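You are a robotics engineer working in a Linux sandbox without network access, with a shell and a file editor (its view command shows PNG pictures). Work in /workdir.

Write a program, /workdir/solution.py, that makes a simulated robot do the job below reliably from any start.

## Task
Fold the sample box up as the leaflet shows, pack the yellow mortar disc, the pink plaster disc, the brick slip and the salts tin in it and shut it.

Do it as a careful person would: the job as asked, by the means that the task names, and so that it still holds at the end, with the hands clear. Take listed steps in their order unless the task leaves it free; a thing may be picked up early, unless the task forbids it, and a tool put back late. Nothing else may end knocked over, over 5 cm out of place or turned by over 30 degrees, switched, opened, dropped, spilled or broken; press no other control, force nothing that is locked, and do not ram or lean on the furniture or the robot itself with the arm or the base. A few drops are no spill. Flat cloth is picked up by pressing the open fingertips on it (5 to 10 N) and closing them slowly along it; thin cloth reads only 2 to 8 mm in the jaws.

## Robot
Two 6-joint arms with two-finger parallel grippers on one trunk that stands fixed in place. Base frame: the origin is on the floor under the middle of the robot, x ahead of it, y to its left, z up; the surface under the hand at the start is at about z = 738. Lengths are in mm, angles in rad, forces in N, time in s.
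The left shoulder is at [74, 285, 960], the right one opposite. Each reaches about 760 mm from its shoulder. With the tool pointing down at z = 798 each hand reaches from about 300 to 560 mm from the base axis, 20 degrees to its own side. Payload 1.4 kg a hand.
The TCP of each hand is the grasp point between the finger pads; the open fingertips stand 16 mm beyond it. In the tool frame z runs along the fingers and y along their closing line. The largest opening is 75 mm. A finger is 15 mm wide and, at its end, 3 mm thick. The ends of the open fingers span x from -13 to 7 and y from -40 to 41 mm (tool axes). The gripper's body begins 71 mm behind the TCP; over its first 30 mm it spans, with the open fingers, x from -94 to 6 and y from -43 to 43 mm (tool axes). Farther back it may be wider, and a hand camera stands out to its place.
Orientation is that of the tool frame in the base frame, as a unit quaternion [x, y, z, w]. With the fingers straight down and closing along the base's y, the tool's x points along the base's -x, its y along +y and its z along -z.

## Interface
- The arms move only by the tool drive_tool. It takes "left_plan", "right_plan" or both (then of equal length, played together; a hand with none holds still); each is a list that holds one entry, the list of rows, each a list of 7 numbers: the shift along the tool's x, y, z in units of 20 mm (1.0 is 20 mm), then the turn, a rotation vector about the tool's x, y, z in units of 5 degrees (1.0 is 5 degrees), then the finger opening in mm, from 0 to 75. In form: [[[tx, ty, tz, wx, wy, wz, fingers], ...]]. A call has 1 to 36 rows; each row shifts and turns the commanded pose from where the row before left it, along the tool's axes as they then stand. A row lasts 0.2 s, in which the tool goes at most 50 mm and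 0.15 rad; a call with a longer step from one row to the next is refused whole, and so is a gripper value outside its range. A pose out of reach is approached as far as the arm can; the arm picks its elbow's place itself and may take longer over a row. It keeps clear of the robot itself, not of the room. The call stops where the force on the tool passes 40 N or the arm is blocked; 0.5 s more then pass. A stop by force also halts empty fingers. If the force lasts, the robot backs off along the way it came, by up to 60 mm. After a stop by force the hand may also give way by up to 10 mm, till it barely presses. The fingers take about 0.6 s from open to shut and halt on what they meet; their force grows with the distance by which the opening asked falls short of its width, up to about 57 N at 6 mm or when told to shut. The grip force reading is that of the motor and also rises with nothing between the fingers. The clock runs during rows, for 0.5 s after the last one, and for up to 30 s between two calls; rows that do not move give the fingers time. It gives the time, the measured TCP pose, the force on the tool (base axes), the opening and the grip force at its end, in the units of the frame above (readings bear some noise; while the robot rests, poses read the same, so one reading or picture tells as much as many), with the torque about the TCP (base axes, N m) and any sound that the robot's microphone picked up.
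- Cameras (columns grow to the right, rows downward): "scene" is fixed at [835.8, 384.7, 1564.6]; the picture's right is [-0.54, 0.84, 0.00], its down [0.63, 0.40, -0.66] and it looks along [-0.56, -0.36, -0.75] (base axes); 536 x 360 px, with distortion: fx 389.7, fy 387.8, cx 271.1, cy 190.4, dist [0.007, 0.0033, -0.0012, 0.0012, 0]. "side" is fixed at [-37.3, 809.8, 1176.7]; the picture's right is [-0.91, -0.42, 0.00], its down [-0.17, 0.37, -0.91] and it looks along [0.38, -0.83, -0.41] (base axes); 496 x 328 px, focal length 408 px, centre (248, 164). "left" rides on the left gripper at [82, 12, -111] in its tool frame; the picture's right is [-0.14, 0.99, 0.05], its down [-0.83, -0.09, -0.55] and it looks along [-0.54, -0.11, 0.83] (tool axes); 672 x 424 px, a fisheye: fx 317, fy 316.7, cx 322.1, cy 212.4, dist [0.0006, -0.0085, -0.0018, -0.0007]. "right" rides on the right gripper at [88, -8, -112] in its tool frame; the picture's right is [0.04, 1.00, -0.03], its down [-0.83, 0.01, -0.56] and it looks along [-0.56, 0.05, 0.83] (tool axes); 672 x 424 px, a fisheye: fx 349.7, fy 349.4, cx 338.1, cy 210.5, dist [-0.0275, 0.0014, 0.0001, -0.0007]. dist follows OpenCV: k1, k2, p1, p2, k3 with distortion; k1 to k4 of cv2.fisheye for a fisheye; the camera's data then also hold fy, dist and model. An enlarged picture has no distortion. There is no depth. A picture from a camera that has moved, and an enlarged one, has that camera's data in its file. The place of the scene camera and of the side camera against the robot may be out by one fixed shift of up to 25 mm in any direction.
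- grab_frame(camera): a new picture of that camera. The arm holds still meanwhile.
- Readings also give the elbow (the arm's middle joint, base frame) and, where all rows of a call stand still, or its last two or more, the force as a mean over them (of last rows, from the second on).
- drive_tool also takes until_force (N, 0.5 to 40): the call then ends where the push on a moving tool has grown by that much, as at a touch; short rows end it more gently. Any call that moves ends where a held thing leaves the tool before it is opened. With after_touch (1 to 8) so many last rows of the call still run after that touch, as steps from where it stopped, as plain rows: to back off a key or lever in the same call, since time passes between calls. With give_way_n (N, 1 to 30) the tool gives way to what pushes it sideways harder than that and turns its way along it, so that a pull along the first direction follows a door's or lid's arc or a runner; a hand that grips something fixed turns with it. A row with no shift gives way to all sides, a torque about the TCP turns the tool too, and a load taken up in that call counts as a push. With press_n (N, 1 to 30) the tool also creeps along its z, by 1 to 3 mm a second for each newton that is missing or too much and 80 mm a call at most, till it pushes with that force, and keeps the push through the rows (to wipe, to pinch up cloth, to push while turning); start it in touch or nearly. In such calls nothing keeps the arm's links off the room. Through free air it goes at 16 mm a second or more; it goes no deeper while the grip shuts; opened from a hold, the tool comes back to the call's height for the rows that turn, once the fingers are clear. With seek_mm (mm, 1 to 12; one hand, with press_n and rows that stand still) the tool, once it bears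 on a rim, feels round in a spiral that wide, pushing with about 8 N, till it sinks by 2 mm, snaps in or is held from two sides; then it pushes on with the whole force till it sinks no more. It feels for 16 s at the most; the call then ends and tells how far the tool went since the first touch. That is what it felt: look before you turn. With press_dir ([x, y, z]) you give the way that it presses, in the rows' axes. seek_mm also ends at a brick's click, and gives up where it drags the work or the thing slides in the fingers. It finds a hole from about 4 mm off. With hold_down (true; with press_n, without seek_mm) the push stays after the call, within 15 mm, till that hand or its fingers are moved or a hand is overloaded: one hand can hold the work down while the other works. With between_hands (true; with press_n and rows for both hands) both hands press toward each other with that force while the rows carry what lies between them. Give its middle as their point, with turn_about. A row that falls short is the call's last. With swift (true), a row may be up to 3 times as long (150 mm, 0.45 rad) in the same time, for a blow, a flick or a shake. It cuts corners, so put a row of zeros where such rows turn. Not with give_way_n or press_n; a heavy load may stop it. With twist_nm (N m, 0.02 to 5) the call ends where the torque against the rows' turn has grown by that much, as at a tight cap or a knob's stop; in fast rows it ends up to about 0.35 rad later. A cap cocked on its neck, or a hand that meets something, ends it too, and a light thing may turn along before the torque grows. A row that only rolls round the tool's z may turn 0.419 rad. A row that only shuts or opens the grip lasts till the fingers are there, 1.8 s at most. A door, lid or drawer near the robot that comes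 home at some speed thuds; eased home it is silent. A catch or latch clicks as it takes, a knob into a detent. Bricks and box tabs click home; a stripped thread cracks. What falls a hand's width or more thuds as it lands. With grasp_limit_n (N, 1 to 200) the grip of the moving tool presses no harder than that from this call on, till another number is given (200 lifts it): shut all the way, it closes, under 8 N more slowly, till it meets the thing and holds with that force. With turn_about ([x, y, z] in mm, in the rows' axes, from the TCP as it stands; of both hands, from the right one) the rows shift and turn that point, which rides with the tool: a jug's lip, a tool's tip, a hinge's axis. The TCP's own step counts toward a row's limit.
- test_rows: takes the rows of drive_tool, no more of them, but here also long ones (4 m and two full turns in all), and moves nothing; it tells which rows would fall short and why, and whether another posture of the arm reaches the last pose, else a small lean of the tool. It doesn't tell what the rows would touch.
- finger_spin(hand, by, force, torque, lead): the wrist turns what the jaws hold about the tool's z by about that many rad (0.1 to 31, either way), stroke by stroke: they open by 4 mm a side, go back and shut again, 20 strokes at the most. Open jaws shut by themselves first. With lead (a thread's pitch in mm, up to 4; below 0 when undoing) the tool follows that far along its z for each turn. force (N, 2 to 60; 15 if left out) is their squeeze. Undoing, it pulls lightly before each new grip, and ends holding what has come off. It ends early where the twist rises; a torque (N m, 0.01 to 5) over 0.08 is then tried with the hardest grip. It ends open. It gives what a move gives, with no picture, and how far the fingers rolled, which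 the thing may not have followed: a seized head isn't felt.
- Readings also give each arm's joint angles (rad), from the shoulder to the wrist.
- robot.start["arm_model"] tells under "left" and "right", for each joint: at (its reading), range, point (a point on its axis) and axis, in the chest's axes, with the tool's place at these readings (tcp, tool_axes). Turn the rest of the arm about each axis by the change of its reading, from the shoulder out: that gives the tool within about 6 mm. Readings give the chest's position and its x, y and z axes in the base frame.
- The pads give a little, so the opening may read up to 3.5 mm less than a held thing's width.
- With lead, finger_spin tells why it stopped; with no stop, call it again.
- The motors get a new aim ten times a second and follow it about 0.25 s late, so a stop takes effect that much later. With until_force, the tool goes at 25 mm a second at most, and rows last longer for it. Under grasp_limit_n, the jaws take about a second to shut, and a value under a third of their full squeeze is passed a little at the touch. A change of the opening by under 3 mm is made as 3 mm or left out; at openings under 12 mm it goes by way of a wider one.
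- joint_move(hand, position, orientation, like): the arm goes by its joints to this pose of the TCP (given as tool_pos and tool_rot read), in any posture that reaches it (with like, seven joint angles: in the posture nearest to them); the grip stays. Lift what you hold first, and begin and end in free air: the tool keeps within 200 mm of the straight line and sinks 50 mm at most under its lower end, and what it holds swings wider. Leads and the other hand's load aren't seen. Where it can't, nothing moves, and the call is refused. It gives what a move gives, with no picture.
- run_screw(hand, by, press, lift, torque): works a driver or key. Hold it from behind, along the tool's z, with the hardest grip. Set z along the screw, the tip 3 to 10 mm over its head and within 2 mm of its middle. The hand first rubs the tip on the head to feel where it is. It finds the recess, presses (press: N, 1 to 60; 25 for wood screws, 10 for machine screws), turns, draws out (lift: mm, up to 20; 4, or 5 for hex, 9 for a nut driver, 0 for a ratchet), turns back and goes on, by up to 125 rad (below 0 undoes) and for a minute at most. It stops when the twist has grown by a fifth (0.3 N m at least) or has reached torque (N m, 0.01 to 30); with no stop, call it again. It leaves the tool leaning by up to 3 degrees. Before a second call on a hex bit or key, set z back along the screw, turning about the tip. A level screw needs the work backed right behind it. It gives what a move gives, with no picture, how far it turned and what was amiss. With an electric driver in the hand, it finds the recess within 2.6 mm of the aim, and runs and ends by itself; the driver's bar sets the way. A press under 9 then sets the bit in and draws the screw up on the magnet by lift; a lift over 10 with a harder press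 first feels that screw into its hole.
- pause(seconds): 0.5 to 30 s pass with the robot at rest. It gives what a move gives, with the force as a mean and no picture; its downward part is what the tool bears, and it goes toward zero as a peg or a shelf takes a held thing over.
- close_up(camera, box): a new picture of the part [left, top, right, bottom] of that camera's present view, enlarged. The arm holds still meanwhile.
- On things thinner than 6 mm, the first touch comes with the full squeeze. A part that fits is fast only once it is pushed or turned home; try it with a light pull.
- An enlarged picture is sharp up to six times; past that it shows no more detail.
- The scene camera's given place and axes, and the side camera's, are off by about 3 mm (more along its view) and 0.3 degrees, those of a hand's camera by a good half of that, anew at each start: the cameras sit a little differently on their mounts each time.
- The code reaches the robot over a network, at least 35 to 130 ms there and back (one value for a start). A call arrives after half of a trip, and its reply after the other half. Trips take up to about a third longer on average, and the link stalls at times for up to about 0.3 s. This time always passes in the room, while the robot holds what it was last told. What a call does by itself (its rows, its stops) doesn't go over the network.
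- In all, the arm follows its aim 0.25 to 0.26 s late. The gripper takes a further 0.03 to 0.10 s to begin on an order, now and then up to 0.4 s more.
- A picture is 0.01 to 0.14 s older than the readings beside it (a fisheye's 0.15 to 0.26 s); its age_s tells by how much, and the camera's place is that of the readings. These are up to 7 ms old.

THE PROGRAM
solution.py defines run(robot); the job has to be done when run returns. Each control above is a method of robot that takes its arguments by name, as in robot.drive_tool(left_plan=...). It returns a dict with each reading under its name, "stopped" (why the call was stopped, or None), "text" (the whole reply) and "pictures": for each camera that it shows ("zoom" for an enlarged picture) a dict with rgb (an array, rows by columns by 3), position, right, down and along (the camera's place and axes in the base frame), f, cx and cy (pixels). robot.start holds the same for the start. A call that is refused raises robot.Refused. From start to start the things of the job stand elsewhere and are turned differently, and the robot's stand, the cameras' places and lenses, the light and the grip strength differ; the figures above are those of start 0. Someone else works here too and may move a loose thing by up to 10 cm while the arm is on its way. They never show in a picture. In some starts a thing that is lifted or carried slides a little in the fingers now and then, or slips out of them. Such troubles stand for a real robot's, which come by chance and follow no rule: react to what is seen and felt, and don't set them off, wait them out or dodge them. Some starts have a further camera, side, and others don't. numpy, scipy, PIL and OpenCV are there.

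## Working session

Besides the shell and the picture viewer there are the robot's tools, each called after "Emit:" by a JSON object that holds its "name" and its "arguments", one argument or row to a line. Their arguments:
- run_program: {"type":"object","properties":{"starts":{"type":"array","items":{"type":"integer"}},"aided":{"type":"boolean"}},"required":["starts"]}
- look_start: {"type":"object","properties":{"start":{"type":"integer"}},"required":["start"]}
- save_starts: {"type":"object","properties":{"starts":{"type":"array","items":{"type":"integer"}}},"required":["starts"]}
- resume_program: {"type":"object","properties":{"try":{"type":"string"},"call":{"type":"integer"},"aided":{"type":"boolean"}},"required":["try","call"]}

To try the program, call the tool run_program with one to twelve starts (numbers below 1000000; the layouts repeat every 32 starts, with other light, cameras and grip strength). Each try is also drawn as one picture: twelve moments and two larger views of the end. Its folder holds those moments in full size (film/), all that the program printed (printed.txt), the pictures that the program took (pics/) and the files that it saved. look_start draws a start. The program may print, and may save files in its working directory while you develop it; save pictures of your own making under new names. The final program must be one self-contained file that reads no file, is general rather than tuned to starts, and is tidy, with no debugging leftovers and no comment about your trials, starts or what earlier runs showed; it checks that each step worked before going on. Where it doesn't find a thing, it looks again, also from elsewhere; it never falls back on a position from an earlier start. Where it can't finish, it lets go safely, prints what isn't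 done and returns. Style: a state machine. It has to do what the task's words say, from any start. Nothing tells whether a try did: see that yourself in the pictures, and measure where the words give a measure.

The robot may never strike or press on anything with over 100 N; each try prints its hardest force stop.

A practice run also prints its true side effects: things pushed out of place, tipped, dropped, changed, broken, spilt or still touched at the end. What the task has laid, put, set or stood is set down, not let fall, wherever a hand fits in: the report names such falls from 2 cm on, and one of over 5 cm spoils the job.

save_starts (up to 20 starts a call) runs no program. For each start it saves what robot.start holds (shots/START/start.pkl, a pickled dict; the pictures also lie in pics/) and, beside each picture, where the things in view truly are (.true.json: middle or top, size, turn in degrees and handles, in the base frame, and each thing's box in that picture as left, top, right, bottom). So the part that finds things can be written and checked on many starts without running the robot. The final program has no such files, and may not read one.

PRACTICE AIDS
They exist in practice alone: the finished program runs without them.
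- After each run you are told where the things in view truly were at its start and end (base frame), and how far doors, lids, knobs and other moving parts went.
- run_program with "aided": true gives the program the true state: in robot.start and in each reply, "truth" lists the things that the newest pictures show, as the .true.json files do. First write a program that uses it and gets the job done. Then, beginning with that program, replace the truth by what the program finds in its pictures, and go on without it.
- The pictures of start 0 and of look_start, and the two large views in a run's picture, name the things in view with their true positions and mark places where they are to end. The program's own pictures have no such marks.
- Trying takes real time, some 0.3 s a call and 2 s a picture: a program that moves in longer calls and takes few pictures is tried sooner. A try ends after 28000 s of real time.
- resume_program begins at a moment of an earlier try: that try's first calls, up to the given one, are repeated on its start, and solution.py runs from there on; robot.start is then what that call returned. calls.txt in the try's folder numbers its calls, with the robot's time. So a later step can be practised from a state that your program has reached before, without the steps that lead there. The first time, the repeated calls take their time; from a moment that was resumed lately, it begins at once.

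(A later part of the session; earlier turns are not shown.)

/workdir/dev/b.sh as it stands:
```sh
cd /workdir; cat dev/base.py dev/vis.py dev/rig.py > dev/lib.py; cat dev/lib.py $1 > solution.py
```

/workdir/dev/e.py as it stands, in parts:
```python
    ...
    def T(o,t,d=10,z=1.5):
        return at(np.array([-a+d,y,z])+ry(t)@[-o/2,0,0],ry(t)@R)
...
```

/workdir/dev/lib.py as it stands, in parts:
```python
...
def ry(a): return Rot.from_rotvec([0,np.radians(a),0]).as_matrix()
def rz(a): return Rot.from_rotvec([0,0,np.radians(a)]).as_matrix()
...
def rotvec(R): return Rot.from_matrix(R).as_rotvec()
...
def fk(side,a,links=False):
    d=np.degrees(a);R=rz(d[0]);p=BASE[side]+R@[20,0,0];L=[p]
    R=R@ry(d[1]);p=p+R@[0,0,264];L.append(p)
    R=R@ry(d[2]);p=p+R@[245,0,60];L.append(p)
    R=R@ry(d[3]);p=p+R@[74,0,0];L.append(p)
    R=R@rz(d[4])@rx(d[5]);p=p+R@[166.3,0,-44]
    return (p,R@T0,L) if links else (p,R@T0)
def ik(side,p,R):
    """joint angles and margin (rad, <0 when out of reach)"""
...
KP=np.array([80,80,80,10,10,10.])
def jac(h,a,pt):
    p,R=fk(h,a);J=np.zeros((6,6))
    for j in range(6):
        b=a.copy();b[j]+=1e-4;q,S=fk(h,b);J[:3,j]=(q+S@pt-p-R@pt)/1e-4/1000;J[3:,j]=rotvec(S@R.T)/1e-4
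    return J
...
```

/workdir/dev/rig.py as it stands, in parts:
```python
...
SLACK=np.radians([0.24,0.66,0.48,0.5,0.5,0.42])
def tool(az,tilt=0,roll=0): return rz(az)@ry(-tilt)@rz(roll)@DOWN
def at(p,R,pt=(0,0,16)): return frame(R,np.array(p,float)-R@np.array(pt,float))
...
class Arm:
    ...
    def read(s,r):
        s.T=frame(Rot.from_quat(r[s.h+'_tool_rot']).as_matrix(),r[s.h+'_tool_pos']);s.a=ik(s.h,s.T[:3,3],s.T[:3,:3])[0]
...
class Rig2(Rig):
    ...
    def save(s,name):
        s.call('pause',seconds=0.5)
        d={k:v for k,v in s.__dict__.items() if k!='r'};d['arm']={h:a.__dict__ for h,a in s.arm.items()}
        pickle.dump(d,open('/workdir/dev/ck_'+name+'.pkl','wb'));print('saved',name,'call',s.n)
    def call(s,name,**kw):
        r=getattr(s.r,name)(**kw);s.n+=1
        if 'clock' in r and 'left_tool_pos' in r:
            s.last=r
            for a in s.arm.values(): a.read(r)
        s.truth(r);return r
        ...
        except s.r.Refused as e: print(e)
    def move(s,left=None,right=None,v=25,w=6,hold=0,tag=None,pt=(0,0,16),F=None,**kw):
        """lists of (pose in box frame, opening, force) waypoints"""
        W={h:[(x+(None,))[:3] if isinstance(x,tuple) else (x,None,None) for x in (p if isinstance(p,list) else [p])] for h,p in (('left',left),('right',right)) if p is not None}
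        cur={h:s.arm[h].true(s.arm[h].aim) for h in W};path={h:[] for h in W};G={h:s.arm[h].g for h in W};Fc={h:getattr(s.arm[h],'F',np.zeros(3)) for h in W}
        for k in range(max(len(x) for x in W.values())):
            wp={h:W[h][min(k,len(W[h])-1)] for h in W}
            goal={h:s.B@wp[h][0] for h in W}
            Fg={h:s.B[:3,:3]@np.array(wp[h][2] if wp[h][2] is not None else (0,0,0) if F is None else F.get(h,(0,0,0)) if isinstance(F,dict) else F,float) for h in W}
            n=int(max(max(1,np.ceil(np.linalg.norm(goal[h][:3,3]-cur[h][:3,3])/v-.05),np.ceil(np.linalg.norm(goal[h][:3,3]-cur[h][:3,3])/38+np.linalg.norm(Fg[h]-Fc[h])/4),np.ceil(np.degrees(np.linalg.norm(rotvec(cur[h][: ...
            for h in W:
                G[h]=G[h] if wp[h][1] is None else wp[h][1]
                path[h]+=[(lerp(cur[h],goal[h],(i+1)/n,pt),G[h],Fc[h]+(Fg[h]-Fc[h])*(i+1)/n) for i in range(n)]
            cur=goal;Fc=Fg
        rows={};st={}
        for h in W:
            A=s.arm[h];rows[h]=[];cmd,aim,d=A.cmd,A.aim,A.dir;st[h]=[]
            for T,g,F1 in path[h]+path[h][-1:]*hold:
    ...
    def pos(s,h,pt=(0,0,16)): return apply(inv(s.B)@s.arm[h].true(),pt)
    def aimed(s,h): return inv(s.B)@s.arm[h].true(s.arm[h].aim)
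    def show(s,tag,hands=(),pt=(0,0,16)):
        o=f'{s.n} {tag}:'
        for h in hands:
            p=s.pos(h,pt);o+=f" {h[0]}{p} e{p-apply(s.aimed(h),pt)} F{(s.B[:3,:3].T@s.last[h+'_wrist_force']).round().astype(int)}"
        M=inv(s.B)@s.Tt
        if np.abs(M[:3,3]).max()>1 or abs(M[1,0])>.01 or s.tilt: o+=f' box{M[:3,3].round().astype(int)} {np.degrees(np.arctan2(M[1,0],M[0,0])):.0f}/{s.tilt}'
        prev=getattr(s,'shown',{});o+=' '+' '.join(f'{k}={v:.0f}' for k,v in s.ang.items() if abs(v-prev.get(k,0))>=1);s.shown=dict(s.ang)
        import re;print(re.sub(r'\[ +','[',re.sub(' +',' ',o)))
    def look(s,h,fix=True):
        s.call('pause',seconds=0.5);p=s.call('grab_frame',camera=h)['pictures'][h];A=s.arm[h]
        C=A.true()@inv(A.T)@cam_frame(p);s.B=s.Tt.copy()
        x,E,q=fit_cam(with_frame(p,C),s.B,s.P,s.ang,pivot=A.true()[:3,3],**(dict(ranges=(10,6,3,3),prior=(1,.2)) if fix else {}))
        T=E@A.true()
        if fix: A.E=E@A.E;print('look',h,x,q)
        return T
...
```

Emit:
{"name": "resume_program", "arguments": {
  "try": "018_start0",
  "call": 59,
  "aided": true
}}

```text
start 0: the program ran to its end; ended at 139 s after 58 calls; force stops 0; side effects: post box left side is still touched; picture: runs/019_start0/film.png
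truly, at the start (base frame, mm): sample box middle [411.0, 42.0, 740.0], turned 15.0 degrees; yellow mortar disc middle [455.0, -254.0, 747.0], turned 60.0 degrees; sample box inside top [411.0, 44.0, 741.0], turned 15.0 degrees; pink plaster disc middle [247.0, -174.0, 747.0], turned -177.0 degrees; brick slip middle [371.0, -262.0, 747.0], turned 89.0 degrees; salts tin middle [307.0, -386.0, 748.0], turned 97.0 degrees; sample box left side middle [290.0, 10.0, 740.0], turned to 0.0 degrees (shut 90.0, open 0.0); sample box left back ear middle [261.0, 122.0, 740.0], turned to 0.0 degrees (shut 90.0, open 0.0); sample box left front ear middle [319.0, -101.0, 740.0], turned to -0.0 degrees (shut 90.0, open 0.0); sample box back wall middle [381.0, 156.0, 740.0], turned to -0.0 degrees (shut 90.0, open 0.0); sample box front wall middle [441.0, -71.0, 740.0], turned to -0.0 degrees (shut 90.0, open 0.0); sample box left lid wing middle [241.0, 239.0, 740.0], turned to 0.0 degrees (shut 90.0, open 0.0); sample box wall top middle [449.0, -102.0, 740.0], turned to -0.0 degrees (shut 90.0, open 0.0); sample box inner wall middle [457.0, -132.0, 740.0], turned to -0.0 degrees (shut 90.0, open 0.0); sample box lid middle [353.0, 264.0, 740.0], turned to 0.0 degrees (shut 90.0, open 0.0); sample box right side middle [533.0, 74.0, 740.0], turned to 0.0 degrees (shut 90.0, open 0.0)
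truly, at the end (base frame, mm): sample box middle [467.0, 55.0, 740.0], turned 12.0 degrees; yellow mortar disc middle [455.0, -254.0, 747.0], turned 60.0 degrees; sample box inside top [467.0, 57.0, 741.0], turned 12.0 degrees; pink plaster disc middle [247.0, -174.0, 747.0], turned -177.0 degrees; brick slip middle [371.0, -262.0, 747.0], turned 89.0 degrees; salts tin middle [307.0, -386.0, 748.0], turned 97.0 degrees; sample box left side middle [345.0, 28.0, 740.0], turned to 0.2 degrees (shut 90.0, open 0.0); sample box left back ear middle [320.0, 141.0, 740.0], turned to 0.1 degrees (shut 90.0, open 0.0); sample box left front ear middle [369.0, -84.0, 740.0], turned to 0.1 degrees (shut 90.0, open 0.0); sample box inner wall middle [505.0, -121.0, 740.0], turned to 0.0 degrees (shut 90.0, open 0.0); sample box wall top middle [499.0, -90.0, 740.0], turned to -0.0 degrees (shut 90.0, open 0.0); sample box front wall middle [492.0, -60.0, 740.0], turned to 0.0 degrees (shut 90.0, open 0.0); sample box back wall middle [442.0, 170.0, 740.0], turned to 0.0 degrees (shut 90.0, open 0.0); sample box left lid wing middle [305.0, 259.0, 740.0], turned to 0.5 degrees (shut 90.0, open 0.0); sample box lid middle [419.0, 280.0, 740.0], turned to -0.0 degrees (shut 90.0, open 0.0); sample box right side middle [590.0, 82.0, 740.0], turned to -0.0 degrees (shut 90.0, open 0.0)
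truly, parts that move: sample box left side turns from 90 (shut) to 0 (open) degrees: 0 at the start, 0 to 26.6 on the way, 0.2 at the end; sample box left back ear turns from 90 (shut) to 0 (open) degrees: 0 at the start, 0 to 0.1 on the way, 0.1 at the end; sample box left front ear turns from 90 (shut) to 0 (open) degrees: -0 at the start, -0 to 0.1 on the way, 0.1 at the end; sample box back wall turns from 90 (shut) to 0 (open) degrees: -0 at the start, -0 to 0.2 on the way, 0 at the end; sample box front wall turns from 90 (shut) to 0 (open) degrees: -0 at the start, -0 to 0.1 on the way, 0 at the end; sample box left lid wing turns from 90 (shut) to 0 (open) degrees: 0 at the start, 0 to 0.5 on the way, 0.5 at the end; sample box wall top turns from 90 (shut) to 0 (open) degrees: -0 at the start, -0 to -0 on the way, -0 at the end; sample box inner wall turns from 90 (shut) to 0 (open) degrees: -0 at the start, -0 to -0 on the way, 0 at the end
64 lift o=61.6 gf=0.0: l[-112.2 22.7 12.7] e[4. 2.7 -3.9] F[-5 4 16] 
66 open o=74.9 gf=0.0: l[-119.9 22.6 21.5] e[-2.4 2.6 -1.2] F[4 -4 -1] 
71 lift o=59.3 gf=0.1: l[-112.1 23.1 12.2] e[4.1 3.1 -4.4] F[-2 -1 15] 
73 open o=74.9 gf=0.1: l[-121. 22.9 22.2] e[-3.6 2.9 -0.5] F[3 -5 -2] 
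78 lift o=59.3 gf=0.1: l[-112.5 24.1 12.1] e[3.6 4.1 -4.5] F[-4 4 16] 
80 open o=74.9 gf=0.1: l[-123. 25.6 21.9] e[-5.5 5.6 -0.8] F[3 -5 -1] 
85 lift o=60.8 gf=0.1: l[-112.1 22.4 12. ] e[4. 2.4 -4.6] F[-6 5 16] sideL=9
87 open o=74.9 gf=0.1: l[-121.4 23.4 21.9] e[-3.9 3.4 -0.8] F[0 -1 -2] 
saved p4 call 89
91 50 o=50.2 gf=1.3: l[-121.5 23.7 -0.1] e[-5.5 3.7 -1.6] F[-5 6 6] box[3 0 0] 0/0 
93 40 o=40.3 gf=1.5: l[-119.4 23.6 2.1] e[-8.4 3.6 0.6] F[-3 1 7] box[10 -2 0] 0/0 sideL=11
95 30 o=30.4 gf=0.5: l[-113.1 25.8 1.2] e[-7.1 5.8 -0.3] F[-3 3 4] box[21 -3 0] -2/0 sideL=4
97 20 o=20.1 gf=0.0: l[-110.2 26.8 -0.6] e[-9.2 6.8 -2.1] F[-5 4 6] box[29 -1 1] -1/1 sideL=1
99 10 o=9.9 gf=0.0: l[-105.8 26.5 -0.8] e[-8.8 6.5 -2.3] F[-4 4 5] box[29 -1 1] -1/1 
101 4 o=3.8 gf=0.2: l[-104.1 26.8 -0.5] e[-7.1 6.8 -2. ] F[-3 4 4] box[28 -1 1] -2/1 
104 tilt 0 o=3.8 gf=0.0: l[-104.1 26.8 -0.5] e[-7.1 6.8 -2. ] F[-4 4 4] box[28 -1 1] -2/1 
106 open o=74.9 gf=0.0: l[-101. 21.1 19.6] e[-3.5 1.1 -2.4] F[-1 1 -2] box[39 1 0] -1/0 sideL=6
109 tilt 15 o=3.4 gf=0.0: l[-99.6 23.8 0.2] e[-2.7 3.8 -1.7] F[-4 4 5] box[39 1 0] -1/0 sideL=0
111 open o=74.5 gf=0.0: l[-101.1 24.4 24.3] e[-3.9 4.4 -2.6] F[2 -1 -3] box[47 0 0] -3/0 sideL=6
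114 tilt 30 o=2.7 gf=0.2: l[-100.2 25.6 1.1] e[-3.4 5.6 -1.1] F[-5 6 6] box[47 0 0] -3/0 sideL=0
116 open o=74.9 gf=0.0: l[-99.9 22.3 29.5] e[-3.7 2.3 -2.2] F[1 -2 -1] box[52 1 0] -3/0 sideL=5
ERR unreachable left [-96.6  20.    2.6] [-35.   76.8 -43.8  88.  -34.6  48.8] -0.030876404210293362
```

```bash
cd /workdir; cat > dev/kp.py <<'E'
import sys,glob;sys.path.insert(0,'dev')
from lib import *
L=[]
for f in glob.glob('runs/01[0-9]*/log.pkl'): L+=pickle.load(open(f,'rb'))
E=[];T=[]
for h,c,a,F,M,d,n in L:
    J=jac(h,a,np.zeros(3));T.append(-J.T@np.r_[F,M]);E.append(c-a)
E=np.array(E);T=np.array(T);print(len(E))
for j in range(6):
    A=np.c_[E[:,j],np.ones(len(E))];k=np.linalg.lstsq(A,T[:,j],rcond=None)[0];r=T[:,j]-A@k
    print(j,np.round(k,2).tolist(),'res',r.std().round(3),np.median(abs(r)).round(3),'range',np.degrees([E[:,j].min(),E[:,j].max()]))
E
python3 dev/kp.py
```

```text
117
0 [64.12, 0.05] res 0.325 0.185 range [-1.3  1.4]
1 [60.47, 0.08] res 0.937 0.693 range [-1.1  5.6]
2 [83.09, 0.09] res 0.848 0.542 range [-1.4  2.4]
3 [15.4, -0.14] res 0.795 0.479 range [-15.7   2.9]
4 [10.89, 0.04] res 0.182 0.128 range [-2.4  5.5]
5 [11.02, -0.02] res 0.078 0.049 range [-1.6  4.2]
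```

```bash
cd /workdir; cat >> dev/kp.py <<'E'
np.set_printoptions(precision=2)
for i in range(0,len(E),3): print(L[i][0][0],L[i][6],np.degrees(E[i]),T[i],L[i][3])
E
python3 dev/kp.py | tail -39
```

```text
l 27 [-0.26  0.66 -0.62  0.85 -0.63  0.45] [-0.26 -0.14 -0.93 -0.71 -0.13  0.06] [-1.4, 2.7, 0.9]
l 31 [-0.48  0.54  0.54 -0.76 -0.27 -0.45] [-0.07  0.45  0.25 -0.06 -0.1  -0.06] [0.4, 0.0, 1.4]
l 36 [ 0.19  2.28  0.19 -1.85 -0.16  0.53] [ 0.59  1.79 -0.07 -1.01  0.25  0.17] [-3.3, 1.2, 7.4]
l 42 [ 0.83  2.1   0.39 -2.34  0.02  1.19] [ 0.8   2.13 -0.37 -1.44  0.18  0.23] [-4.7, 2.1, 8.8]
l 48 [ 0.29  0.96  1.1  -3.62  2.09  0.31] [ 0.58  3.07  1.5  -0.37  0.33  0.1 ] [-0.8, -1.4, 8.7]
l 54 [ 0.12  1.04  1.21 -2.97  2.17  0.24] [0.33 3.19 2.43 0.38 0.17 0.  ] [1.6, -3.1, 7.6]
l 35 [-0.17  4.6   2.41 -3.51 -1.16 -0.44] [-0.47  6.75  4.25  0.09 -0.08 -0.15] [3.4, -2.0, 18.7]
l 41 [ 0.1   3.42  0.45 -3.92  0.33  1.27] [ 0.04  2.79 -0.58 -2.15  0.05  0.33] [-4.2, 4.4, 11.6]
l 61 [ 0.32  1.6  -0.29 -0.67  0.23  0.83] [ 0.32  0.82 -0.98 -1.19  0.05  0.14] [-3.8, 3.1, 4.9]
l 65 [ 0.24 -0.93  0.13  0.12 -0.89  0.05] [-0.78  0.58  1.67  1.32 -0.33 -0.21] [5.1, -2.4, -1.3]
l 69 [ 0.42  4.31  1.15 -3.08 -0.41  0.73] [ 0.67  4.76  1.09 -1.39 -0.32  0.07] [-4.0, 2.2, 16.1]
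l 74 [-0.15 -0.97  0.04 -0.37  0.63 -0.18] [-0.02  0.07  0.38  0.23  0.09 -0.08] [1.0, -0.9, -0.3]
l 77 [ 0.62  4.67  0.1  -7.99  2.04  2.68] [ 0.63  4.76  0.36 -2.61  0.48  0.47] [-4.8, 2.8, 16.4]
l 82 [ 0.21  1.51 -0.04 -0.92  0.38  0.57] [ 0.21  1.21  0.06 -0.57  0.1   0.12] [-1.7, 0.9, 4.6]
l 86 [ 0.23 -0.68 -0.36  0.26 -0.64  0.07] [ 0.21 -0.34  0.09  0.34 -0.04 -0.06] [0.1, -0.9, -1.5]
l 92 [ 1.15  2.04 -0.26 -1.45  0.23  1.08] [ 0.83  1.89  0.32 -0.75  0.18  0.18] [-3.1, -0.1, 6.8]
l 98 [ 0.89  1.73 -0.57 -1.29  0.31  1.13] [ 0.82  0.77 -1.17 -1.44  0.21  0.22] [-5.2, 2.3, 5.3]
l 103 [ 0.77  1.74 -0.5  -1.31  0.06  1.01] [ 0.61  0.35 -1.37 -1.44  0.27  0.25] [-4.8, 2.5, 4.2]
l 108 [ 0.42  2.01 -0.78 -1.21 -0.11  0.92] [ 0.47  0.65 -1.42 -1.73  0.18  0.27] [-5.0, 3.3, 5.3]
l 113 [ 0.38  2.26 -1.42 -2.37  0.48  1.22] [ 0.65  0.6  -1.81 -2.28  0.26  0.36] [-6.5, 4.1, 6.2]
l 34 [ 0.14  2.21  0.13 -0.8  -1.35  0.34] [ 0.19  2.16  0.18 -0.9  -0.28  0.08] [-2.3, 1.9, 8.1]
l 39 [ 1.07  5.02  1.18 -8.67  1.68  2.93] [ 1.75  5.64  0.87 -2.39  0.63  0.53] [-7.1, 0.8, 18.8]
l 48 [  0.64   5.65  -0.41 -15.74   5.5    4.22] [ 1.18  5.35 -0.25 -4.14  0.91  0.84] [-7.2, 3.1, 19.8]
l 28 [-0.18  0.71  0.3  -0.63 -0.42  0.42] [-0.07  0.6   0.3  -0.06 -0.05  0.02] [0.1, 0.1, 1.8]
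l 31 [-0.25 -1.11 -0.43  0.4  -0.58 -0.51] [-0.46 -1.01 -0.71 -0.02 -0.3  -0.09] [0.3, 1.3, -2.9]
r 36 [ 0.92  0.93 -0.75  1.23 -0.51 -0.83] [ 0.34  0.38 -0.46 -0.56  0.15 -0.07] [-0.6, -2.4, 2.4]
l 29 [ 0.03  1.85  0.74  1.62 -0.06  0.24] [-0.09  2.46  1.66  0.59  0.05  0.07] [0.2, -0.1, 6.8]
l 32 [-0.26  3.15 -0.56 -2.97  0.39 -0.01] [ 0.12  2.65 -0.66 -1.19  0.15  0.09] [-6.6, 3.6, 11.3]
l 37 [0.22 2.76 1.69 2.81 1.19 0.29] [0.5  3.73 1.95 0.42 0.55 0.02] [-1.5, -0.4, 9.9]
r 43 [-0.47  2.11 -0.4  -1.63  0.42 -0.51] [-0.31  1.13 -0.99 -1.15  0.14 -0.21] [-4.2, -3.5, 6.8]
r 46 [ 0.1  -0.82 -0.7   0.88 -0.68 -0.32] [-0.02 -1.38 -0.95 -0.2  -0.29 -0.13] [-0.4, -0.3, -3.8]
r 49 [-0.17 -0.81 -0.96  1.03 -0.34 -0.65] [-0.21 -0.8  -0.35  0.05 -0.32 -0.13] [-0.3, 0.7, -2.6]
r 52 [-0.22 -0.43 -0.96  1.02  0.47 -0.36] [-0.11 -0.77 -0.51 -0.06 -0.14 -0.13] [-0.5, 0.2, -2.2]
l 34 [ 0.31  2.22  0.24 -1.98 -0.07  0.8 ] [ 0.45  2.61  0.23 -1.12 -0.1   0.13] [-3.2, 1.8, 9.9]
l 41 [ 1.14  4.89  1.5  -3.37 -2.41  1.62] [ 1.62  6.13  2.34 -1.02 -0.15  0.3 ] [-5.2, -1.2, 19.1]
l 50 [ 1.38  5.02  1.11 -4.83 -0.71  2.52] [ 1.73  5.99  1.76 -1.49  0.1   0.26] [-6.0, 0.0, 19.0]
l 59 [ 0.57  0.99 -0.24 -1.87  0.88  0.99] [ 1.04 -0.23 -1.48 -1.3   0.54  0.3 ] [-5.2, 1.4, 2.2]
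l 29 [-0.15  1.26  0.69 -0.41 -0.43  0.41] [-0.2   1.57  0.64 -0.17 -0.12  0.07] [-0.4, 0.6, 4.7]
l 34 [ 0.25  0.82  0.1  -0.28 -0.73  0.51] [ 0.47  0.71 -0.28 -0.44  0.25  0.18] [-2.5, 0.1, 3.4]
```

```bash
cd /workdir; cat > dev/kp.py <<'E'
import sys,glob;sys.path.insert(0,'dev')
from lib import *
L=[]
for f in sorted(glob.glob('runs/01[0-9]*/log.pkl')): L+=pickle.load(open(f,'rb'))
for h,c,a,F,M,d,n in L[12:70]:
    p,R=fk(h,c);q,S=fk(h,a);J=jac(h,a,np.zeros(3));Z=rz(-np.degrees(a[0]))
    W=-np.linalg.solve(J.T,KP*(c-a))
    print(h[0],n,'dp',Z@(p-q),'dr',Z@np.degrees(rotvec(R@S.T)),'F',Z@F,'M',(Z@M)*10,'pred',Z@W[:3],Z@W[3:]*10)
E
python3 dev/kp.py | sed 's/  */ /g;s/\[ /[/g'
```

```text
l 31 dp [3.8 -3.8 8.7] dr [-0.7 -1.2 0.1] F [-0.4 1.3 -2.9] M [0.7 -1. -0.2] pred [1.8 1.1 -4. ] [-1. 3.5 -0.7]
l 34 dp [-2.5 0.4 -5.2] dr [-0.6 0.1 -0.5] F [-2.7 -1.4 3.4] M [0.7 0.9 0.6] pred [1.7 -1.4 3.7] [5.3 7.8 0. ]
l 35 dp [-32.2 5.3 -25.8] dr [1.3 6.6 0.4] F [2.3 -0.6 8.6] M [0.1 1.2 0.1] pred [1.7 -0.8 10.6] [3.2 6.4 -0.7]
r 36 dp [-1.2 3.3 -1.8] dr [-0.7 1.5 1.6] F [-2.4 -0.6 2.4] M [1. 0.1 -0.3] pred [-9.2 -3.9 0.9] [7.7 -23.9 4.8]
l 27 dp [-1.3 -1. -2.2] dr [-0.3 0.6 -0.5] F [0.6 -0.8 1.6] M [-0.3 0.8 0.6] pred [-4.1 -0.7 1.2] [1.6 -9.3 2.6]
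l 28 dp [-1.6 -0.9 -4.8] dr [-0.4 0.5 -0.6] F [-0.5 -0.5 3.7] M [0.5 0.8 0.2] pred [-3.3 -0.9 4.4] [3. -3.3 2.3]
l 29 dp [-18.8 0.2 -16.3] dr [0.1 4.2 -0.2] F [0.2 0. 6.8] M [0.2 0.3 0.8] pred [-2.2 -0.3 8.1] [1.8 -1.2 1.2]
l 30 dp [-3.1 0.1 -14. ] dr [0.1 1.5 0. ] F [-7.2 1.1 11.1] M [0.8 -0.6 -0.3] pred [-12.1 0.1 11.9] [1.8 -18.2 2.6]
l 31 dp [3.9 -0.5 -14.6] dr [0.1 -0.3 0. ] F [-8.6 0.8 12.6] M [1.7 1.3 -0.1] pred [-11.7 0.7 14.1] [1.3 -13. 1.3]
l 32 dp [4.8 -0.8 -15.5] dr [0.3 -0.4 -0.1] F [-7.5 0.1 11.3] M [1.1 1.6 -0.1] pred [-14.3 1.1 13.9] [0.3 -19.3 2. ]
l 33 dp [4.5 -2.6 6.3] dr [-0.1 -0.8 -0.2] F [-0.5 -0.1 -3.5] M [0.3 -1.1 -0.1] pred [-4. 1. -3.] [-2.4 -12.5 0.9]
l 36 dp [-3.8 -0.4 -5.4] dr [-0.3 0.4 -0.4] F [0. -0.7 2.7] M [0.3 1.5 0.6] pred [2.5 -0.2 2.9] [2.6 8.7 -1.4]
l 37 dp [-33.9 5. -27.6] dr [1.2 7.2 0.4] F [-1.2 -1. 9.9] M [0. -0.7 -0.3] pred [0.4 -0.9 10.2] [3. 2.5 0.5]
r 38 dp [1. -0.2 -1.7] dr [-0.6 0.7 0.5] F [-5.9 -0.9 -0.8] M [1.2 -0.6 -0.3] pred [-9.3 -1.2 1.1] [3.4 -23.1 4.8]
r 41 dp [-2.1 1. -6.4] dr [0.5 0.5 0.7] F [0.1 0.8 2.1] M [-0.4 1.1 -0.3] pred [-0.8 0.6 4.6] [0.4 -0.3 -1.1]
r 43 dp [1.8 -1.8 -10.7] dr [0.4 0.1 0.1] F [-5.2 1.8 6.8] M [-0.9 -1. -0.5] pred [-9.7 2.1 9.4] [0.1 -20.6 4. ]
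r 44 dp [10.4 -3. 5.2] dr [-1.1 -1.9 0.2] F [-1.5 0.6 -0.7] M [1.1 1.1 -0.4] pred [-4.6 -0. -0. ] [1.9 -8.7 2.6]
r 45 dp [4.6 -0.9 5.9] dr [-0.6 -0.6 0.3] F [1.1 0.3 -3.7] M [0.8 0.1 0.2] pred [-2.9 -0.6 -2.8] [0.2 -8.7 2.1]
r 46 dp [4.1 -1.4 8. ] dr [-0.7 -0.6 0.2] F [-0.5 0.2 -3.8] M [0.7 -0.7 -0.2] pred [-2. -0.5 -4.4] [-0.6 -7.9 1.7]
r 47 dp [4.5 -1.9 8.6] dr [-0.7 -0.6 0.2] F [-0.8 -0.3 -2.2] M [0.6 -0.7 -0.1] pred [-2.7 -0.1 -4.7] [-1.5 -9.9 2. ]
r 48 dp [3.9 -1.9 6.8] dr [-0.7 -0.5 0.3] F [0.6 -0.1 -3.3] M [0.6 -0.7 -0.3] pred [-2.8 0.1 -3.6] [-1.2 -9.4 1.7]
r 49 dp [5. -2.4 8.7] dr [-0.5 -0.6 0.3] F [0.4 0.6 -2.6] M [0.9 -0.6 -0.5] pred [-3.7 0.7 -4.8] [-3.3 -12.4 2.1]
r 50 dp [4.2 -1.4 7.3] dr [-0.1 -0.6 0.1] F [-0.7 0.6 -3.4] M [0.1 -1.3 -0.2] pred [-3.2 0.6 -4.1] [-3.5 -10.7 2. ]
r 51 dp [3.7 -0.7 7.1] dr [0.3 -0.7 0.2] F [-0.4 1.7 -2.1] M [-0.5 -0.9 -0.5] pred [-0.5 1.1 -4.2] [-4.9 -4. -0.3]
r 52 dp [3.6 -0.3 5.7] dr [0.3 -0.3 0.3] F [-0.1 0.5 -2.2] M [-0.4 -0.5 -0.9] pred [-5.2 0.8 -3.6] [-4.2 -15.2 3. ]
r 53 dp [-1.3 0.4 -3.9] dr [0.7 0.8 0.3] F [-5. 0.8 0.2] M [-0.6 -0.8 -0.9] pred [-5. 1. 1.4] [-2.2 -11.8 2.2]
r 54 dp [-3.4 4.5 0.5] dr [0.4 0.4 -0.3] F [6.8 -0.2 -2.6] M [-0.5 -0.3 0.5] pred [2.7 -2.9 -1.2] [3.5 5.2 -0.1]
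l 27 dp [-1.2 -3.1 -1.6] dr [-0.6 0.9 -0.7] F [-3. 0.5 0.9] M [0.3 -0.5 0.4] pred [-8. 0.7 0.4] [-0.3 -21. -0.3]
r 27 dp [-0.6 -0.3 -2. ] dr [0.5 0.8 -0.2] F [2.1 0.1 0.1] M [-1.2 0.4 0.2] pred [-7.4 3.2 2. ] [-9.7 -15.6 -16.1]
l 30 dp [-3. -4.4 -6. ] dr [-0.4 0.4 -0.1] F [1.1 0.9 1.3] M [-0.4 1.4 -0.4] pred [2.8 1.9 3.1] [-2.9 7.3 0.5]
l 31 dp [-2.6 -4. -5.1] dr [-0.3 0.3 -0. ] F [0.2 0.3 1.4] M [0.3 0.7 -0.4] pred [2.3 1.9 2.7] [-3.1 6. 0.3]
l 32 dp [-9.5 -5.2 -17.4] dr [-0.9 1.8 -0. ] F [-2.1 1.7 8.8] M [-2.3 1.2 -0.1] pred [-1.6 1.6 9.8] [-2.5 -4.4 -0.3]
l 34 dp [-3.3 -0.6 -15.2] dr [-0.5 0.7 -0.5] F [-2.8 -1.7 8.9] M [2.2 0.3 0.4] pred [-4.3 -0.5 8.9] [0.3 -10. 0.2]
l 36 dp [-1.9 1.1 -14.8] dr [-0.1 0.6 -0.3] F [-2.9 -1.9 7.4] M [-0.5 0.6 0.5] pred [-6.9 -0.9 8.9] [0.3 -16.5 -0.6]
l 38 dp [-4.6 0.4 -14. ] dr [-1.4 1.1 -0.4] F [-5.6 -1.7 7.4] M [2.9 -1.9 1.5] pred [-5.4 -2.7 8. ] [5.6 -13.7 -0.1]
l 40 dp [-2.7 3.3 -14.4] dr [-1. 0.7 -0.4] F [-3.5 -2.6 8.3] M [2.5 -1.2 0.7] pred [-5.4 -3.6 8.1] [7.1 -13.3 0.4]
l 42 dp [-0.1 6. -15.5] dr [-0. -0. -0.4] F [-4.6 -2.2 8.8] M [2.4 -1.2 0.1] pred [-4.7 -3.4 8.2] [6.2 -11.4 0.7]
l 44 dp [2.5 7.3 -16.5] dr [0.6 -0.3 -0.4] F [-4.3 -1.4 9.4] M [2.2 -1.5 0.2] pred [-11.3 -3.3 8.5] [5.7 -27.9 3.2]
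l 46 dp [3.4 8.3 -16.8] dr [0.5 -0.5 -0.5] F [-4.1 -2.8 7.4] M [2.4 -0.7 0. ] pred [-11.1 -3.8 8.5] [6.9 -27. 3.4]
l 48 dp [4.3 8.1 -12.6] dr [2.1 -1.6 -0.2] F [0.5 -1.5 8.7] M [0.7 -0.4 -0.4] pred [6.9 -0.6 5.6] [-1.9 19.4 -3.1]
l 50 dp [3.9 7.1 -12.7] dr [2.1 -1.4 -0.4] F [2.1 -1.4 5.6] M [-0. 0.3 -0.3] pred [4.3 -0.1 5.9] [-2.7 12.8 -1.5]
l 52 dp [6. 11.3 -17.2] dr [1.6 -1.1 -0.4] F [-5.8 -2.5 8.6] M [1.4 -0.2 0.4] pred [-10.6 -3.7 8.9] [4.5 -24.7 2.1]
l 54 dp [0.5 7.3 -11.7] dr [2.2 -0.7 -0.1] F [3.4 -0.9 7.6] M [-0.1 0.9 -0.2] pred [6.9 -0.2 5.8] [-3.3 19.2 -1. ]
l 56 dp [-0.8 6.7 -11.4] dr [2.2 -0.3 0. ] F [5. -1.9 8.1] M [-0.8 0.7 -0.2] pred [4. -0.1 6.1] [-4. 11.7 -0.2]
l 34 dp [-1.5 2.2 -14.7] dr [-0.1 0.5 -0.5] F [-3.3 -1.5 9.9] M [1.9 -0.1 0.3] pred [-6.2 -1.5 8.8] [1.1 -14.5 -0.1]
l 37 dp [-14.7 0.1 -34.9] dr [-1.3 2.7 -0.4] F [-0. -2.6 18.8] M [4.1 -0.9 0.7] pred [-5.5 -2.3 20.1] [2.8 -13.3 0. ]
l 39 dp [-14.1 1.1 -35.1] dr [-1.2 2.6 -0.4] F [-1.7 -2.6 19.6] M [4.8 -1.4 0.6] pred [-6.8 -2.8 20.4] [3.4 -16.6 -0.2]
l 41 dp [-15.4 0.9 -34.4] dr [-2.5 2.9 -0.4] F [-2.2 -4.9 19.1] M [7.3 -2.3 0.7] pred [-6.7 -4.8 19.4] [9.8 -17.8 0.1]
l 44 dp [-12.4 3.1 -34.9] dr [-1.9 2.2 -0.7] F [-1.7 -4.3 17.4] M [7. -1.6 0.6] pred [-6.8 -5. 19.3] [10.3 -17.8 0.7]
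l 47 dp [-9.3 5.7 -35.4] dr [-1.3 1.8 -0.8] F [-3.4 -4.2 16.9] M [6.7 -2.7 0.8] pred [-10.3 -5.4 19.4] [11. -26.5 1.3]
l 50 dp [-6. 8. -36.5] dr [-0.9 0.9 -1.1] F [-3.9 -4.6 19. ] M [7.6 -4.3 -0.9] pred [-10. -5.9 19.4] [12.1 -25.6 2. ]
l 53 dp [-2.3 10.1 -38. ] dr [-0.2 0. -1.3] F [-6.1 -4.8 19.4] M [7.5 -4.6 0.2] pred [-10.2 -5.8 19.5] [11.9 -25.8 2.7]
l 56 dp [1.3 12. -40. ] dr [0.7 -1.1 -1.5] F [-4.5 -4.8 17.8] M [6.5 -4.2 0.1] pred [-8.2 -5.1 19.5] [10.4 -20.4 2.6]
l 59 dp [6.3 6.7 -7.9] dr [0.8 -1.4 -0.5] F [-4.6 -2.8 2.2] M [-0.2 0.8 0.6] pred [-5.5 -2.5 3.7] [3.6 -12.1 2.2]
l 34 dp [-7.9 -2.8 -14.5] dr [-0. 1.4 0. ] F [1.7 1.5 8.2] M [-2.3 1.1 -0.3] pred [0. 1.6 8.2] [-4. 0. -0.2]
l 35 dp [-20.8 -4.7 -34.4] dr [-1.2 3.5 0.3] F [3.6 1.6 18.7] M [-4.8 1.9 -0.3] pred [1.5 0.8 19.6] [-2.4 3.4 -0.1]
l 36 dp [-20.3 -4.3 -34.3] dr [-1.1 3.4 0.3] F [1.6 -0.2 18.6] M [2. 0. -0.1] pred [1.4 0.6 19.5] [-2.1 3.3 -0.1]
l 38 dp [-3.8 3.2 -27. ] dr [-0.2 0.4 -0.8] F [-5. -2.9 13.5] M [2.6 -1.1 0.1] pred [-4.2 -1.9 13.9] [5. -10.9 1.1]
```

```bash
cd /workdir; python3 - <<'E'
s=open('dev/rig.py').read()
s=s.replace("    def aimed(s,h)","""    def force(s,h,pt=(0,0,16)):
        A=s.arm[h];c=ik(h,A.cmd[:3,3],A.cmd[:3,:3])[0];J=jac(h,A.a,np.array(pt,float))[:3]
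        return s.B[:3,:3].T@np.linalg.lstsq(J.T/(KP*SLACK)[:,None],(c-A.a)/SLACK,rcond=None)[0]
    def aimed(s,h)""")
s=s.replace("""F{(s.B[:3,:3].T@s.last[h+'_wrist_force']).round().astype(int)}\"""","""F{s.force(h,pt)}\"""")
s=s.replace("np.ceil(np.linalg.norm(goal[h][:3,3]-cur[h][:3,3])/v-.05),","n0,np.ceil(np.linalg.norm(goal[h][:3,3]-cur[h][:3,3])/v-.05),").replace("F=None,**kw):","F=None,n0=1,**kw):")
open('dev/rig.py','w').write(s)
E
cat > dev/e.py <<'E'
def main(robot):
    g=Rig2(robot,'cal0')
    a=g.W/2;b=g.D/2;H=g.H;y=30
    R=ry(-8)@tool(-90,0);f=np.array([0,-37.5,16])
    assert (R@f)[0]<0
    RR=tool(60,35,-60);ph=np.array([20,-70,1])
    def sh(t,pt=f):
        g.call('grab_frame',camera='right');g.show(f'{t} o={g.last["left_opening"]} gf={g.last["left_grip_force"]}',['left'],pt)
    g.move((at([-a-H-8,y,50],R,f),75),(at(ph+[0,0,30],RR),0))
    g.look('left')
    g.move(at([-a-H-8,y,6],R,f),at(ph,RR),v=12)
    g.move((at([-a-H-7,y,-2],R,f),75,(0,0,-2)),(at(ph,RR),0,(0,0,-15)),pt=f);sh('down')
    g.move((at([-a-H+3,y,-2],R,f),75,(1,0,-2)),v=2,pt=f);sh('in')
    g.move((at([-a-H,y,-2],R,f),75,(7,0,-2)),n0=5,pt=f);sh('push')
    def W(th,C=7):
        Q=ry(th);return (at([-a,y,0]+Q@[-H,0,-1.5],R,f),75,Q@[C,0,min(2,th/10)])
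    for th in (10,20,30,45,60):
        g.move([W(th-5),W(th)],v=3,pt=f);sh(th)
    g.move(W(60,0),pt=f)
    g.move(at([-a-H,y,50],R,f),pt=f);sh('off')
    g.B=g.Tt.copy()
    g.save('p4')
E
sh dev/b.sh dev/e.py;python3 dev/dry.py cal0
```

```text
dry ok
```

Emit:
{"name": "resume_program", "arguments": {
  "try": "007_start0",
  "call": 26,
  "aided": true
}}

```text
start 0: the program ran to its end; ended at 58 s after 24 calls; force stops 0; side effects: post box is still touched; picture: runs/020_start0/film.png
truly, at the start (base frame, mm): sample box middle [411.0, 42.0, 740.0], turned 15.0 degrees; yellow mortar disc middle [455.0, -254.0, 747.0], turned 60.0 degrees; sample box inside top [411.0, 44.0, 741.0], turned 15.0 degrees; pink plaster disc middle [247.0, -174.0, 747.0], turned -177.0 degrees; brick slip middle [371.0, -262.0, 747.0], turned 89.0 degrees; salts tin middle [307.0, -386.0, 748.0], turned 97.0 degrees; sample box left side middle [290.0, 10.0, 740.0], turned to 0.0 degrees (shut 90.0, open 0.0); sample box left back ear middle [261.0, 122.0, 740.0], turned to 0.0 degrees (shut 90.0, open 0.0); sample box left front ear middle [319.0, -101.0, 740.0], turned to -0.0 degrees (shut 90.0, open 0.0); sample box back wall middle [381.0, 156.0, 740.0], turned to -0.0 degrees (shut 90.0, open 0.0); sample box front wall middle [441.0, -71.0, 740.0], turned to -0.0 degrees (shut 90.0, open 0.0); sample box left lid wing middle [241.0, 239.0, 740.0], turned to 0.0 degrees (shut 90.0, open 0.0); sample box wall top middle [449.0, -102.0, 740.0], turned to -0.0 degrees (shut 90.0, open 0.0); sample box inner wall middle [457.0, -132.0, 740.0], turned to -0.0 degrees (shut 90.0, open 0.0); sample box lid middle [353.0, 264.0, 740.0], turned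 to 0.0 degrees (shut 90.0, open 0.0); sample box right side middle [533.0, 74.0, 740.0], turned to 0.0 degrees (shut 90.0, open 0.0)
truly, at the end (base frame, mm): sample box middle [414.0, 43.0, 740.0], turned 13.0 degrees; yellow mortar disc middle [455.0, -254.0, 747.0], turned 60.0 degrees; sample box inside top [414.0, 45.0, 741.0], turned 13.0 degrees; pink plaster disc middle [247.0, -174.0, 747.0], turned -177.0 degrees; brick slip middle [371.0, -262.0, 747.0], turned 89.0 degrees; salts tin middle [307.0, -386.0, 748.0], turned 97.0 degrees; sample box front wall middle [442.0, -71.0, 740.0], turned to 0.0 degrees (shut 90.0, open 0.0); sample box left side middle [292.0, 14.0, 740.0], turned to 0.4 degrees (shut 90.0, open 0.0); sample box wall top middle [449.0, -102.0, 740.0], turned to -0.0 degrees (shut 90.0, open 0.0); sample box inner wall middle [456.0, -132.0, 740.0], turned to -0.0 degrees (shut 90.0, open 0.0); sample box left back ear middle [266.0, 126.0, 740.0], turned to 0.0 degrees (shut 90.0, open 0.0); sample box right front ear middle [563.0, -40.0, 740.0], turned to 0.0 degrees (shut 90.0, open 0.0); sample box right side middle [536.0, 73.0, 740.0], turned to 0.0 degrees (shut 90.0, open 0.0); sample box left front ear middle [319.0, -98.0, 740.0], turned to 0.0 degrees (shut 90.0, open 0.0); sample box back wall middle [387.0, 158.0, 740.0], turned to -0.0 degrees (shut 90.0, open 0.0); sample box left lid wing middle [248.0, 243.0, 740.0], turned to 0.0 degrees (shut 90.0, open 0.0)
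truly, parts that move: sample box left side turns from 90 (shut) to 0 (open) degrees: 0 at the start, 0 to 4.3 on the way, 0.4 at the end; sample box left back ear turns from 90 (shut) to 0 (open) degrees: 0 at the start, 0 to 0 on the way, 0 at the end; sample box left front ear turns from 90 (shut) to 0 (open) degrees: -0 at the start, -0 to -0 on the way, 0 at the end; sample box back wall turns from 90 (shut) to 0 (open) degrees: -0 at the start, -0 to -0 on the way, -0 at the end; sample box front wall turns from 90 (shut) to 0 (open) degrees: -0 at the start, -0 to -0 on the way, 0 at the end; sample box left lid wing turns from 90 (shut) to 0 (open) degrees: 0 at the start, 0 to 0 on the way, 0 at the end; sample box wall top turns from 90 (shut) to 0 (open) degrees: -0 at the start, -0 to -0 on the way, -0 at the end; sample box inner wall turns from 90 (shut) to 0 (open) degrees: -0 at the start, -0 to -0 on the way, -0 at the end
look left [ 3.7  3.3 -0.   0.   0.1  0.3] (151, 157, 0.2)
32 down o=74.9 gf=0.0: l[-160.1 32.5 -3.1] e[-0.4 2.5 -1.1] F[-0.2 0. -3.7] 
34 in o=74.9 gf=0.0: l[-151.8 34.2 -2.8] e[-2. 4.2 -0.8] F[1.2 -0.1 -1.5] 
36 push o=74.9 gf=0.1: l[-148. 33.2 -2.5] e[4.8 3.2 -0.5] F[5.5 -0.4 -3. ] 
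38 10 o=74.9 gf=0.0: l[-146.6 33.6 2.6] e[5.6 3.6 -5.6] F[5.5 -0.6 5.9] box[2 0 0] -1/0 sideL=4
40 20 o=74.9 gf=0.1: l[-115. 27.1 19.7] e[34.9 -2.9 2. ] F[0.8 -0.6 2.8] box[3 0 0] -2/0 sideL=0
42 30 o=74.9 gf=0.2: l[-111.7 23.6 24.7] e[34.4 -6.4 -1.9] F[0.4 0.2 4. ] box[3 0 0] -2/0 
44 45 o=74.9 gf=0.0: l[-103.2 25.3 34.2] e[34.3 -4.7 -4.2] F[-0.2 0. 3.7] box[3 0 0] -2/0 
46 60 o=74.9 gf=0.1: l[-98.1 26. 40.6] e[28.1 -4. -6.9] F[-0.4 0.2 2.9] box[3 0 0] -2/0 
49 off o=74.9 gf=0.0: l[-149.8 29.8 47.2] e[3. -0.2 -2.8] F[-0.6 -0.2 0.5] box[3 0 0] -2/0 
saved p4 call 50
```

```bash
cd /workdir; cat > dev/e.py <<'E'
def main(robot):
    g=Rig2(robot,'p1')
    a=g.W/2;b=g.D/2;H=g.H
    R=tool(-90,0);y=20
    def T(o,t,d=9,z=1.5): return at([-a+d,y,z],ry(t)@R,(0,o/2,16))
    def sh(t,z=False):
        g.call('grab_frame',camera='right');o=g.last["left_opening"]
        g.show(f'{t} o={o} gf={g.last["left_grip_force"]} M={g.B[:3,1]@g.last["left_torque"]:.2f}',['left'],(0,o/2,16));return o
    for k in range(5):
        g.B=g.Tt.copy();th=g.ang['sideL']
        if th>60: break
        g.move([(T(75,-3.5,9,8),75)],grasp_limit_n=7)
        g.move([(T(75,-3.5),75,(0,0,-3)),(T(75,-3.5),75,(0,0,-22))],pt=(0,37,16));sh('press')
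        g.move((T(68,-3.5),0),F=(0,0,-22),pt=(0,33,16),hold=8);o=sh('close')
        g.move([(T(o,t),0) for t in (3,10,20,32)],F=(0,0,-22),pt=(0,o/2-10,16),w=4,grasp_limit_n=12);o=sh('lift')
        g.move((T(o,32),0,(0,0,-14)),pt=(0,o/2-10,16))
        g.move([(T(75,32),75,(0,0,-3)),(T(75,20,9,6),75)],pt=(0,37,16));sh('open')
    g.B=g.Tt.copy()
    g.move([(T(75,0,14,6),75)])
    g.save('p4')
E
sh dev/b.sh dev/e.py;python3 dev/dry.py p1
```

```text
dry ok
```

Emit:
{"name": "resume_program", "arguments": {
  "try": "015_start0",
  "call": 33,
  "aided": true
}}

```text
start 0: the program ran to its end; ended at 109 s after 52 calls; force stops 0; side effects: the hand isn't clear of post box; picture: runs/021_start0/film.png
truly, at the start (base frame, mm): sample box middle [411.0, 42.0, 740.0], turned 15.0 degrees; yellow mortar disc middle [455.0, -254.0, 747.0], turned 60.0 degrees; sample box inside top [411.0, 44.0, 741.0], turned 15.0 degrees; pink plaster disc middle [247.0, -174.0, 747.0], turned -177.0 degrees; brick slip middle [371.0, -262.0, 747.0], turned 89.0 degrees; salts tin middle [307.0, -386.0, 748.0], turned 97.0 degrees; sample box left side middle [290.0, 10.0, 740.0], turned to 0.0 degrees (shut 90.0, open 0.0); sample box left back ear middle [261.0, 122.0, 740.0], turned to 0.0 degrees (shut 90.0, open 0.0); sample box left front ear middle [319.0, -101.0, 740.0], turned to -0.0 degrees (shut 90.0, open 0.0); sample box back wall middle [381.0, 156.0, 740.0], turned to -0.0 degrees (shut 90.0, open 0.0); sample box front wall middle [441.0, -71.0, 740.0], turned to -0.0 degrees (shut 90.0, open 0.0); sample box left lid wing middle [241.0, 239.0, 740.0], turned to 0.0 degrees (shut 90.0, open 0.0); sample box wall top middle [449.0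, -102.0, 740.0], turned to -0.0 degrees (shut 90.0, open 0.0); sample box inner wall middle [457.0, -132.0, 740.0], turned to -0.0 degrees (shut 90.0, open 0.0); sample box lid middle [353.0, 264.0, 740.0], turned to 0.0 degrees (shut 90.0, open 0.0); sample box right side middle [533.0, 74.0, 740.0], turned to 0.0 degrees (shut 90.0, open 0.0)
truly, at the end (base frame, mm): sample box middle [407.0, 38.0, 740.0], turned 15.0 degrees; yellow mortar disc middle [455.0, -254.0, 747.0], turned 60.0 degrees; sample box inside top [407.0, 40.0, 741.0], turned 15.0 degrees; pink plaster disc middle [247.0, -174.0, 747.0], turned -177.0 degrees; brick slip middle [371.0, -262.0, 747.0], turned 89.0 degrees; salts tin middle [307.0, -386.0, 748.0], turned 97.0 degrees; sample box left side middle [299.0, 10.0, 764.0], turned to 58.0 degrees (shut 90.0, open 0.0); sample box left back ear middle [270.0, 122.0, 763.0], turned to 0.0 degrees (shut 90.0, open 0.0); sample box left front ear middle [328.0, -102.0, 763.0], turned to 0.0 degrees (shut 90.0, open 0.0); sample box inner wall middle [453.0, -136.0, 740.0], turned to -0.0 degrees (shut 90.0, open 0.0); sample box wall top middle [445.0, -106.0, 740.0], turned to -0.0 degrees (shut 90.0, open 0.0); sample box front wall middle [437.0, -75.0, 740.0], turned to 0.1 degrees (shut 90.0, open 0.0); sample box back wall middle [378.0, 152.0, 740.0], turned to -0.0 degrees (shut 90.0, open 0.0); sample box left lid wing middle [238.0, 235.0, 740.0], turned to 0.0 degrees (shut 90.0, open 0.0); sample box right front ear middle [558.0, -42.0, 740.0], turned to 0.1 degrees (shut 90.0, open 0.0); sample box lid middle [350.0, 261.0, 740.0], turned to 0.0 degrees (shut 90.0, open 0.0)
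truly, parts that move: sample box left side turns from 90 (shut) to 0 (open) degrees: 0 at the start, 0 to 115.4 on the way, 58 at the end; sample box left back ear turns from 90 (shut) to 0 (open) degrees: 0 at the start, 0 to 0 on the way, 0 at the end; sample box left front ear turns from 90 (shut) to 0 (open) degrees: -0 at the start, -0 to -0 on the way, 0 at the end; sample box back wall turns from 90 (shut) to 0 (open) degrees: -0 at the start, -0 to -0 on the way, -0 at the end; sample box front wall turns from 90 (shut) to 0 (open) degrees: -0 at the start, -0 to 0.1 on the way, 0.1 at the end; sample box left lid wing turns from 90 (shut) to 0 (open) degrees: 0 at the start, 0 to 0 on the way, 0 at the end; sample box wall top turns from 90 (shut) to 0 (open) degrees: -0 at the start, -0 to -0 on the way, -0 at the end; sample box inner wall turns from 90 (shut) to 0 (open) degrees: -0 at the start, -0 to -0 on the way, -0 at the end
36 press o=74.5 gf=0.1 M=-0.01: l[-92.7 24.3 -3.6] e[-4.5 4.3 -5.1] F[0. -0.1 -19.4] 
38 close o=61.6 gf=3.7 M=-0.33: l[-95.2 25.3 -3.2] e[-4. 5.3 -4.5] F[0.4 0.1 -20.9] box[-3 0 0] 0/0 
40 lift o=52.8 gf=8.1 M=-0.52: l[-97. 26.4 -2.1] e[-5.2 6.4 -5.9] F[1.5 -0.5 -18.3] box[-2 0 0] 0/0 sideL=35
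43 open o=74.9 gf=0.1 M=0.07: l[-90.8 23.5 3.5] e[-2.8 3.5 -2.5] F[0.6 -0.3 1.2] sideL=14
46 press o=74.5 gf=0.2 M=-0.03: l[-93.9 24.8 -3.5] e[-5.7 4.8 -5. ] F[0.2 0. -19.7] 
48 close o=60.0 gf=5.0 M=-0.38: l[-96.7 25.7 -2.9] e[-4.7 5.7 -4.1] F[0.5 0.2 -21.5] box[-3 0 0] 0/0 
50 lift o=50.9 gf=14.2 M=-0.56: l[-98.1 27.1 -2.1] e[-6.2 7.1 -6.1] F[1.9 -0.6 -17.1] box[-3 0 0] 0/0 sideL=49
53 open o=74.9 gf=0.1 M=0.14: l[-89.9 22.6 4. ] e[-1.9 2.6 -2. ] F[0.5 -0.2 1.3] sideL=22
56 press o=74.5 gf=0.0 M=-0.08: l[-95.3 24.4 -3.3] e[-7.1 4.4 -4.8] F[0.5 0.2 -20.3] 
58 close o=55.5 gf=4.6 M=-0.33: l[-99.1 24.3 -3. ] e[-4.9 4.3 -4.1] F[0.5 0.4 -22.1] box[-3 -1 0] 0/0 
60 lift o=47.9 gf=11.3 M=-0.36: l[-98.1 26.7 -2. ] e[-6.8 6.7 -5.5] F[2. -0.5 -17. ] box[-3 -1 0] 0/0 sideL=59
63 open o=74.9 gf=0.2 M=0.07: l[-90.8 21.9 3.5] e[-2.7 1.9 -2.6] F[0.7 -0.1 1. ] box[-1 -1 0] 0/0 sideL=28
66 press o=74.1 gf=0.1 M=-0.10: l[-93.7 23.8 -3.6] e[-5.3 3.8 -5.1] F[0.1 0. -19.5] 
68 close o=60.0 gf=4.3 M=-0.35: l[-96.1 24.5 -3.2] e[-4.1 4.5 -4.4] F[0.5 0.2 -21.2] box[-3 0 0] 0/0 
70 lift o=46.0 gf=8.2 M=-0.48: l[-97.1 25.8 -2.2] e[-3.2 5.8 -7.4] F[1.4 -0.6 -17.1] box[-3 0 0] 0/0 sideL=64
73 open o=74.9 gf=0.1 M=0.09: l[-90.4 22.8 3.9] e[-2.4 2.8 -2.1] F[0.6 -0.2 0.9] box[-1 -1 0] 0/0 sideL=33
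76 press o=74.5 gf=0.0 M=0.02: l[-93. 24.2 -3.3] e[-4.8 4.2 -4.8] F[0.1 -0. -19.6] 
78 close o=58.1 gf=3.7 M=-0.40: l[-96.2 24.6 -2.9] e[-3.3 4.6 -4.1] F[0.3 0.2 -21.2] box[-4 0 0] 0/0 
80 lift o=23.6 gf=0.0 M=-0.19: l[-98. 25.9 -1.8] e[4.6 5.9 -12.5] F[0.1 -0.8 -16. ] box[-6 0 0] 0/0 sideL=95
83 open o=74.9 gf=0.1 M=0.09: l[-89.9 23.1 4.1] e[-1.9 3.1 -1.9] F[0.5 -0.2 1.2] box[-1 -2 0] 0/0 sideL=58
saved p4 call 85
```

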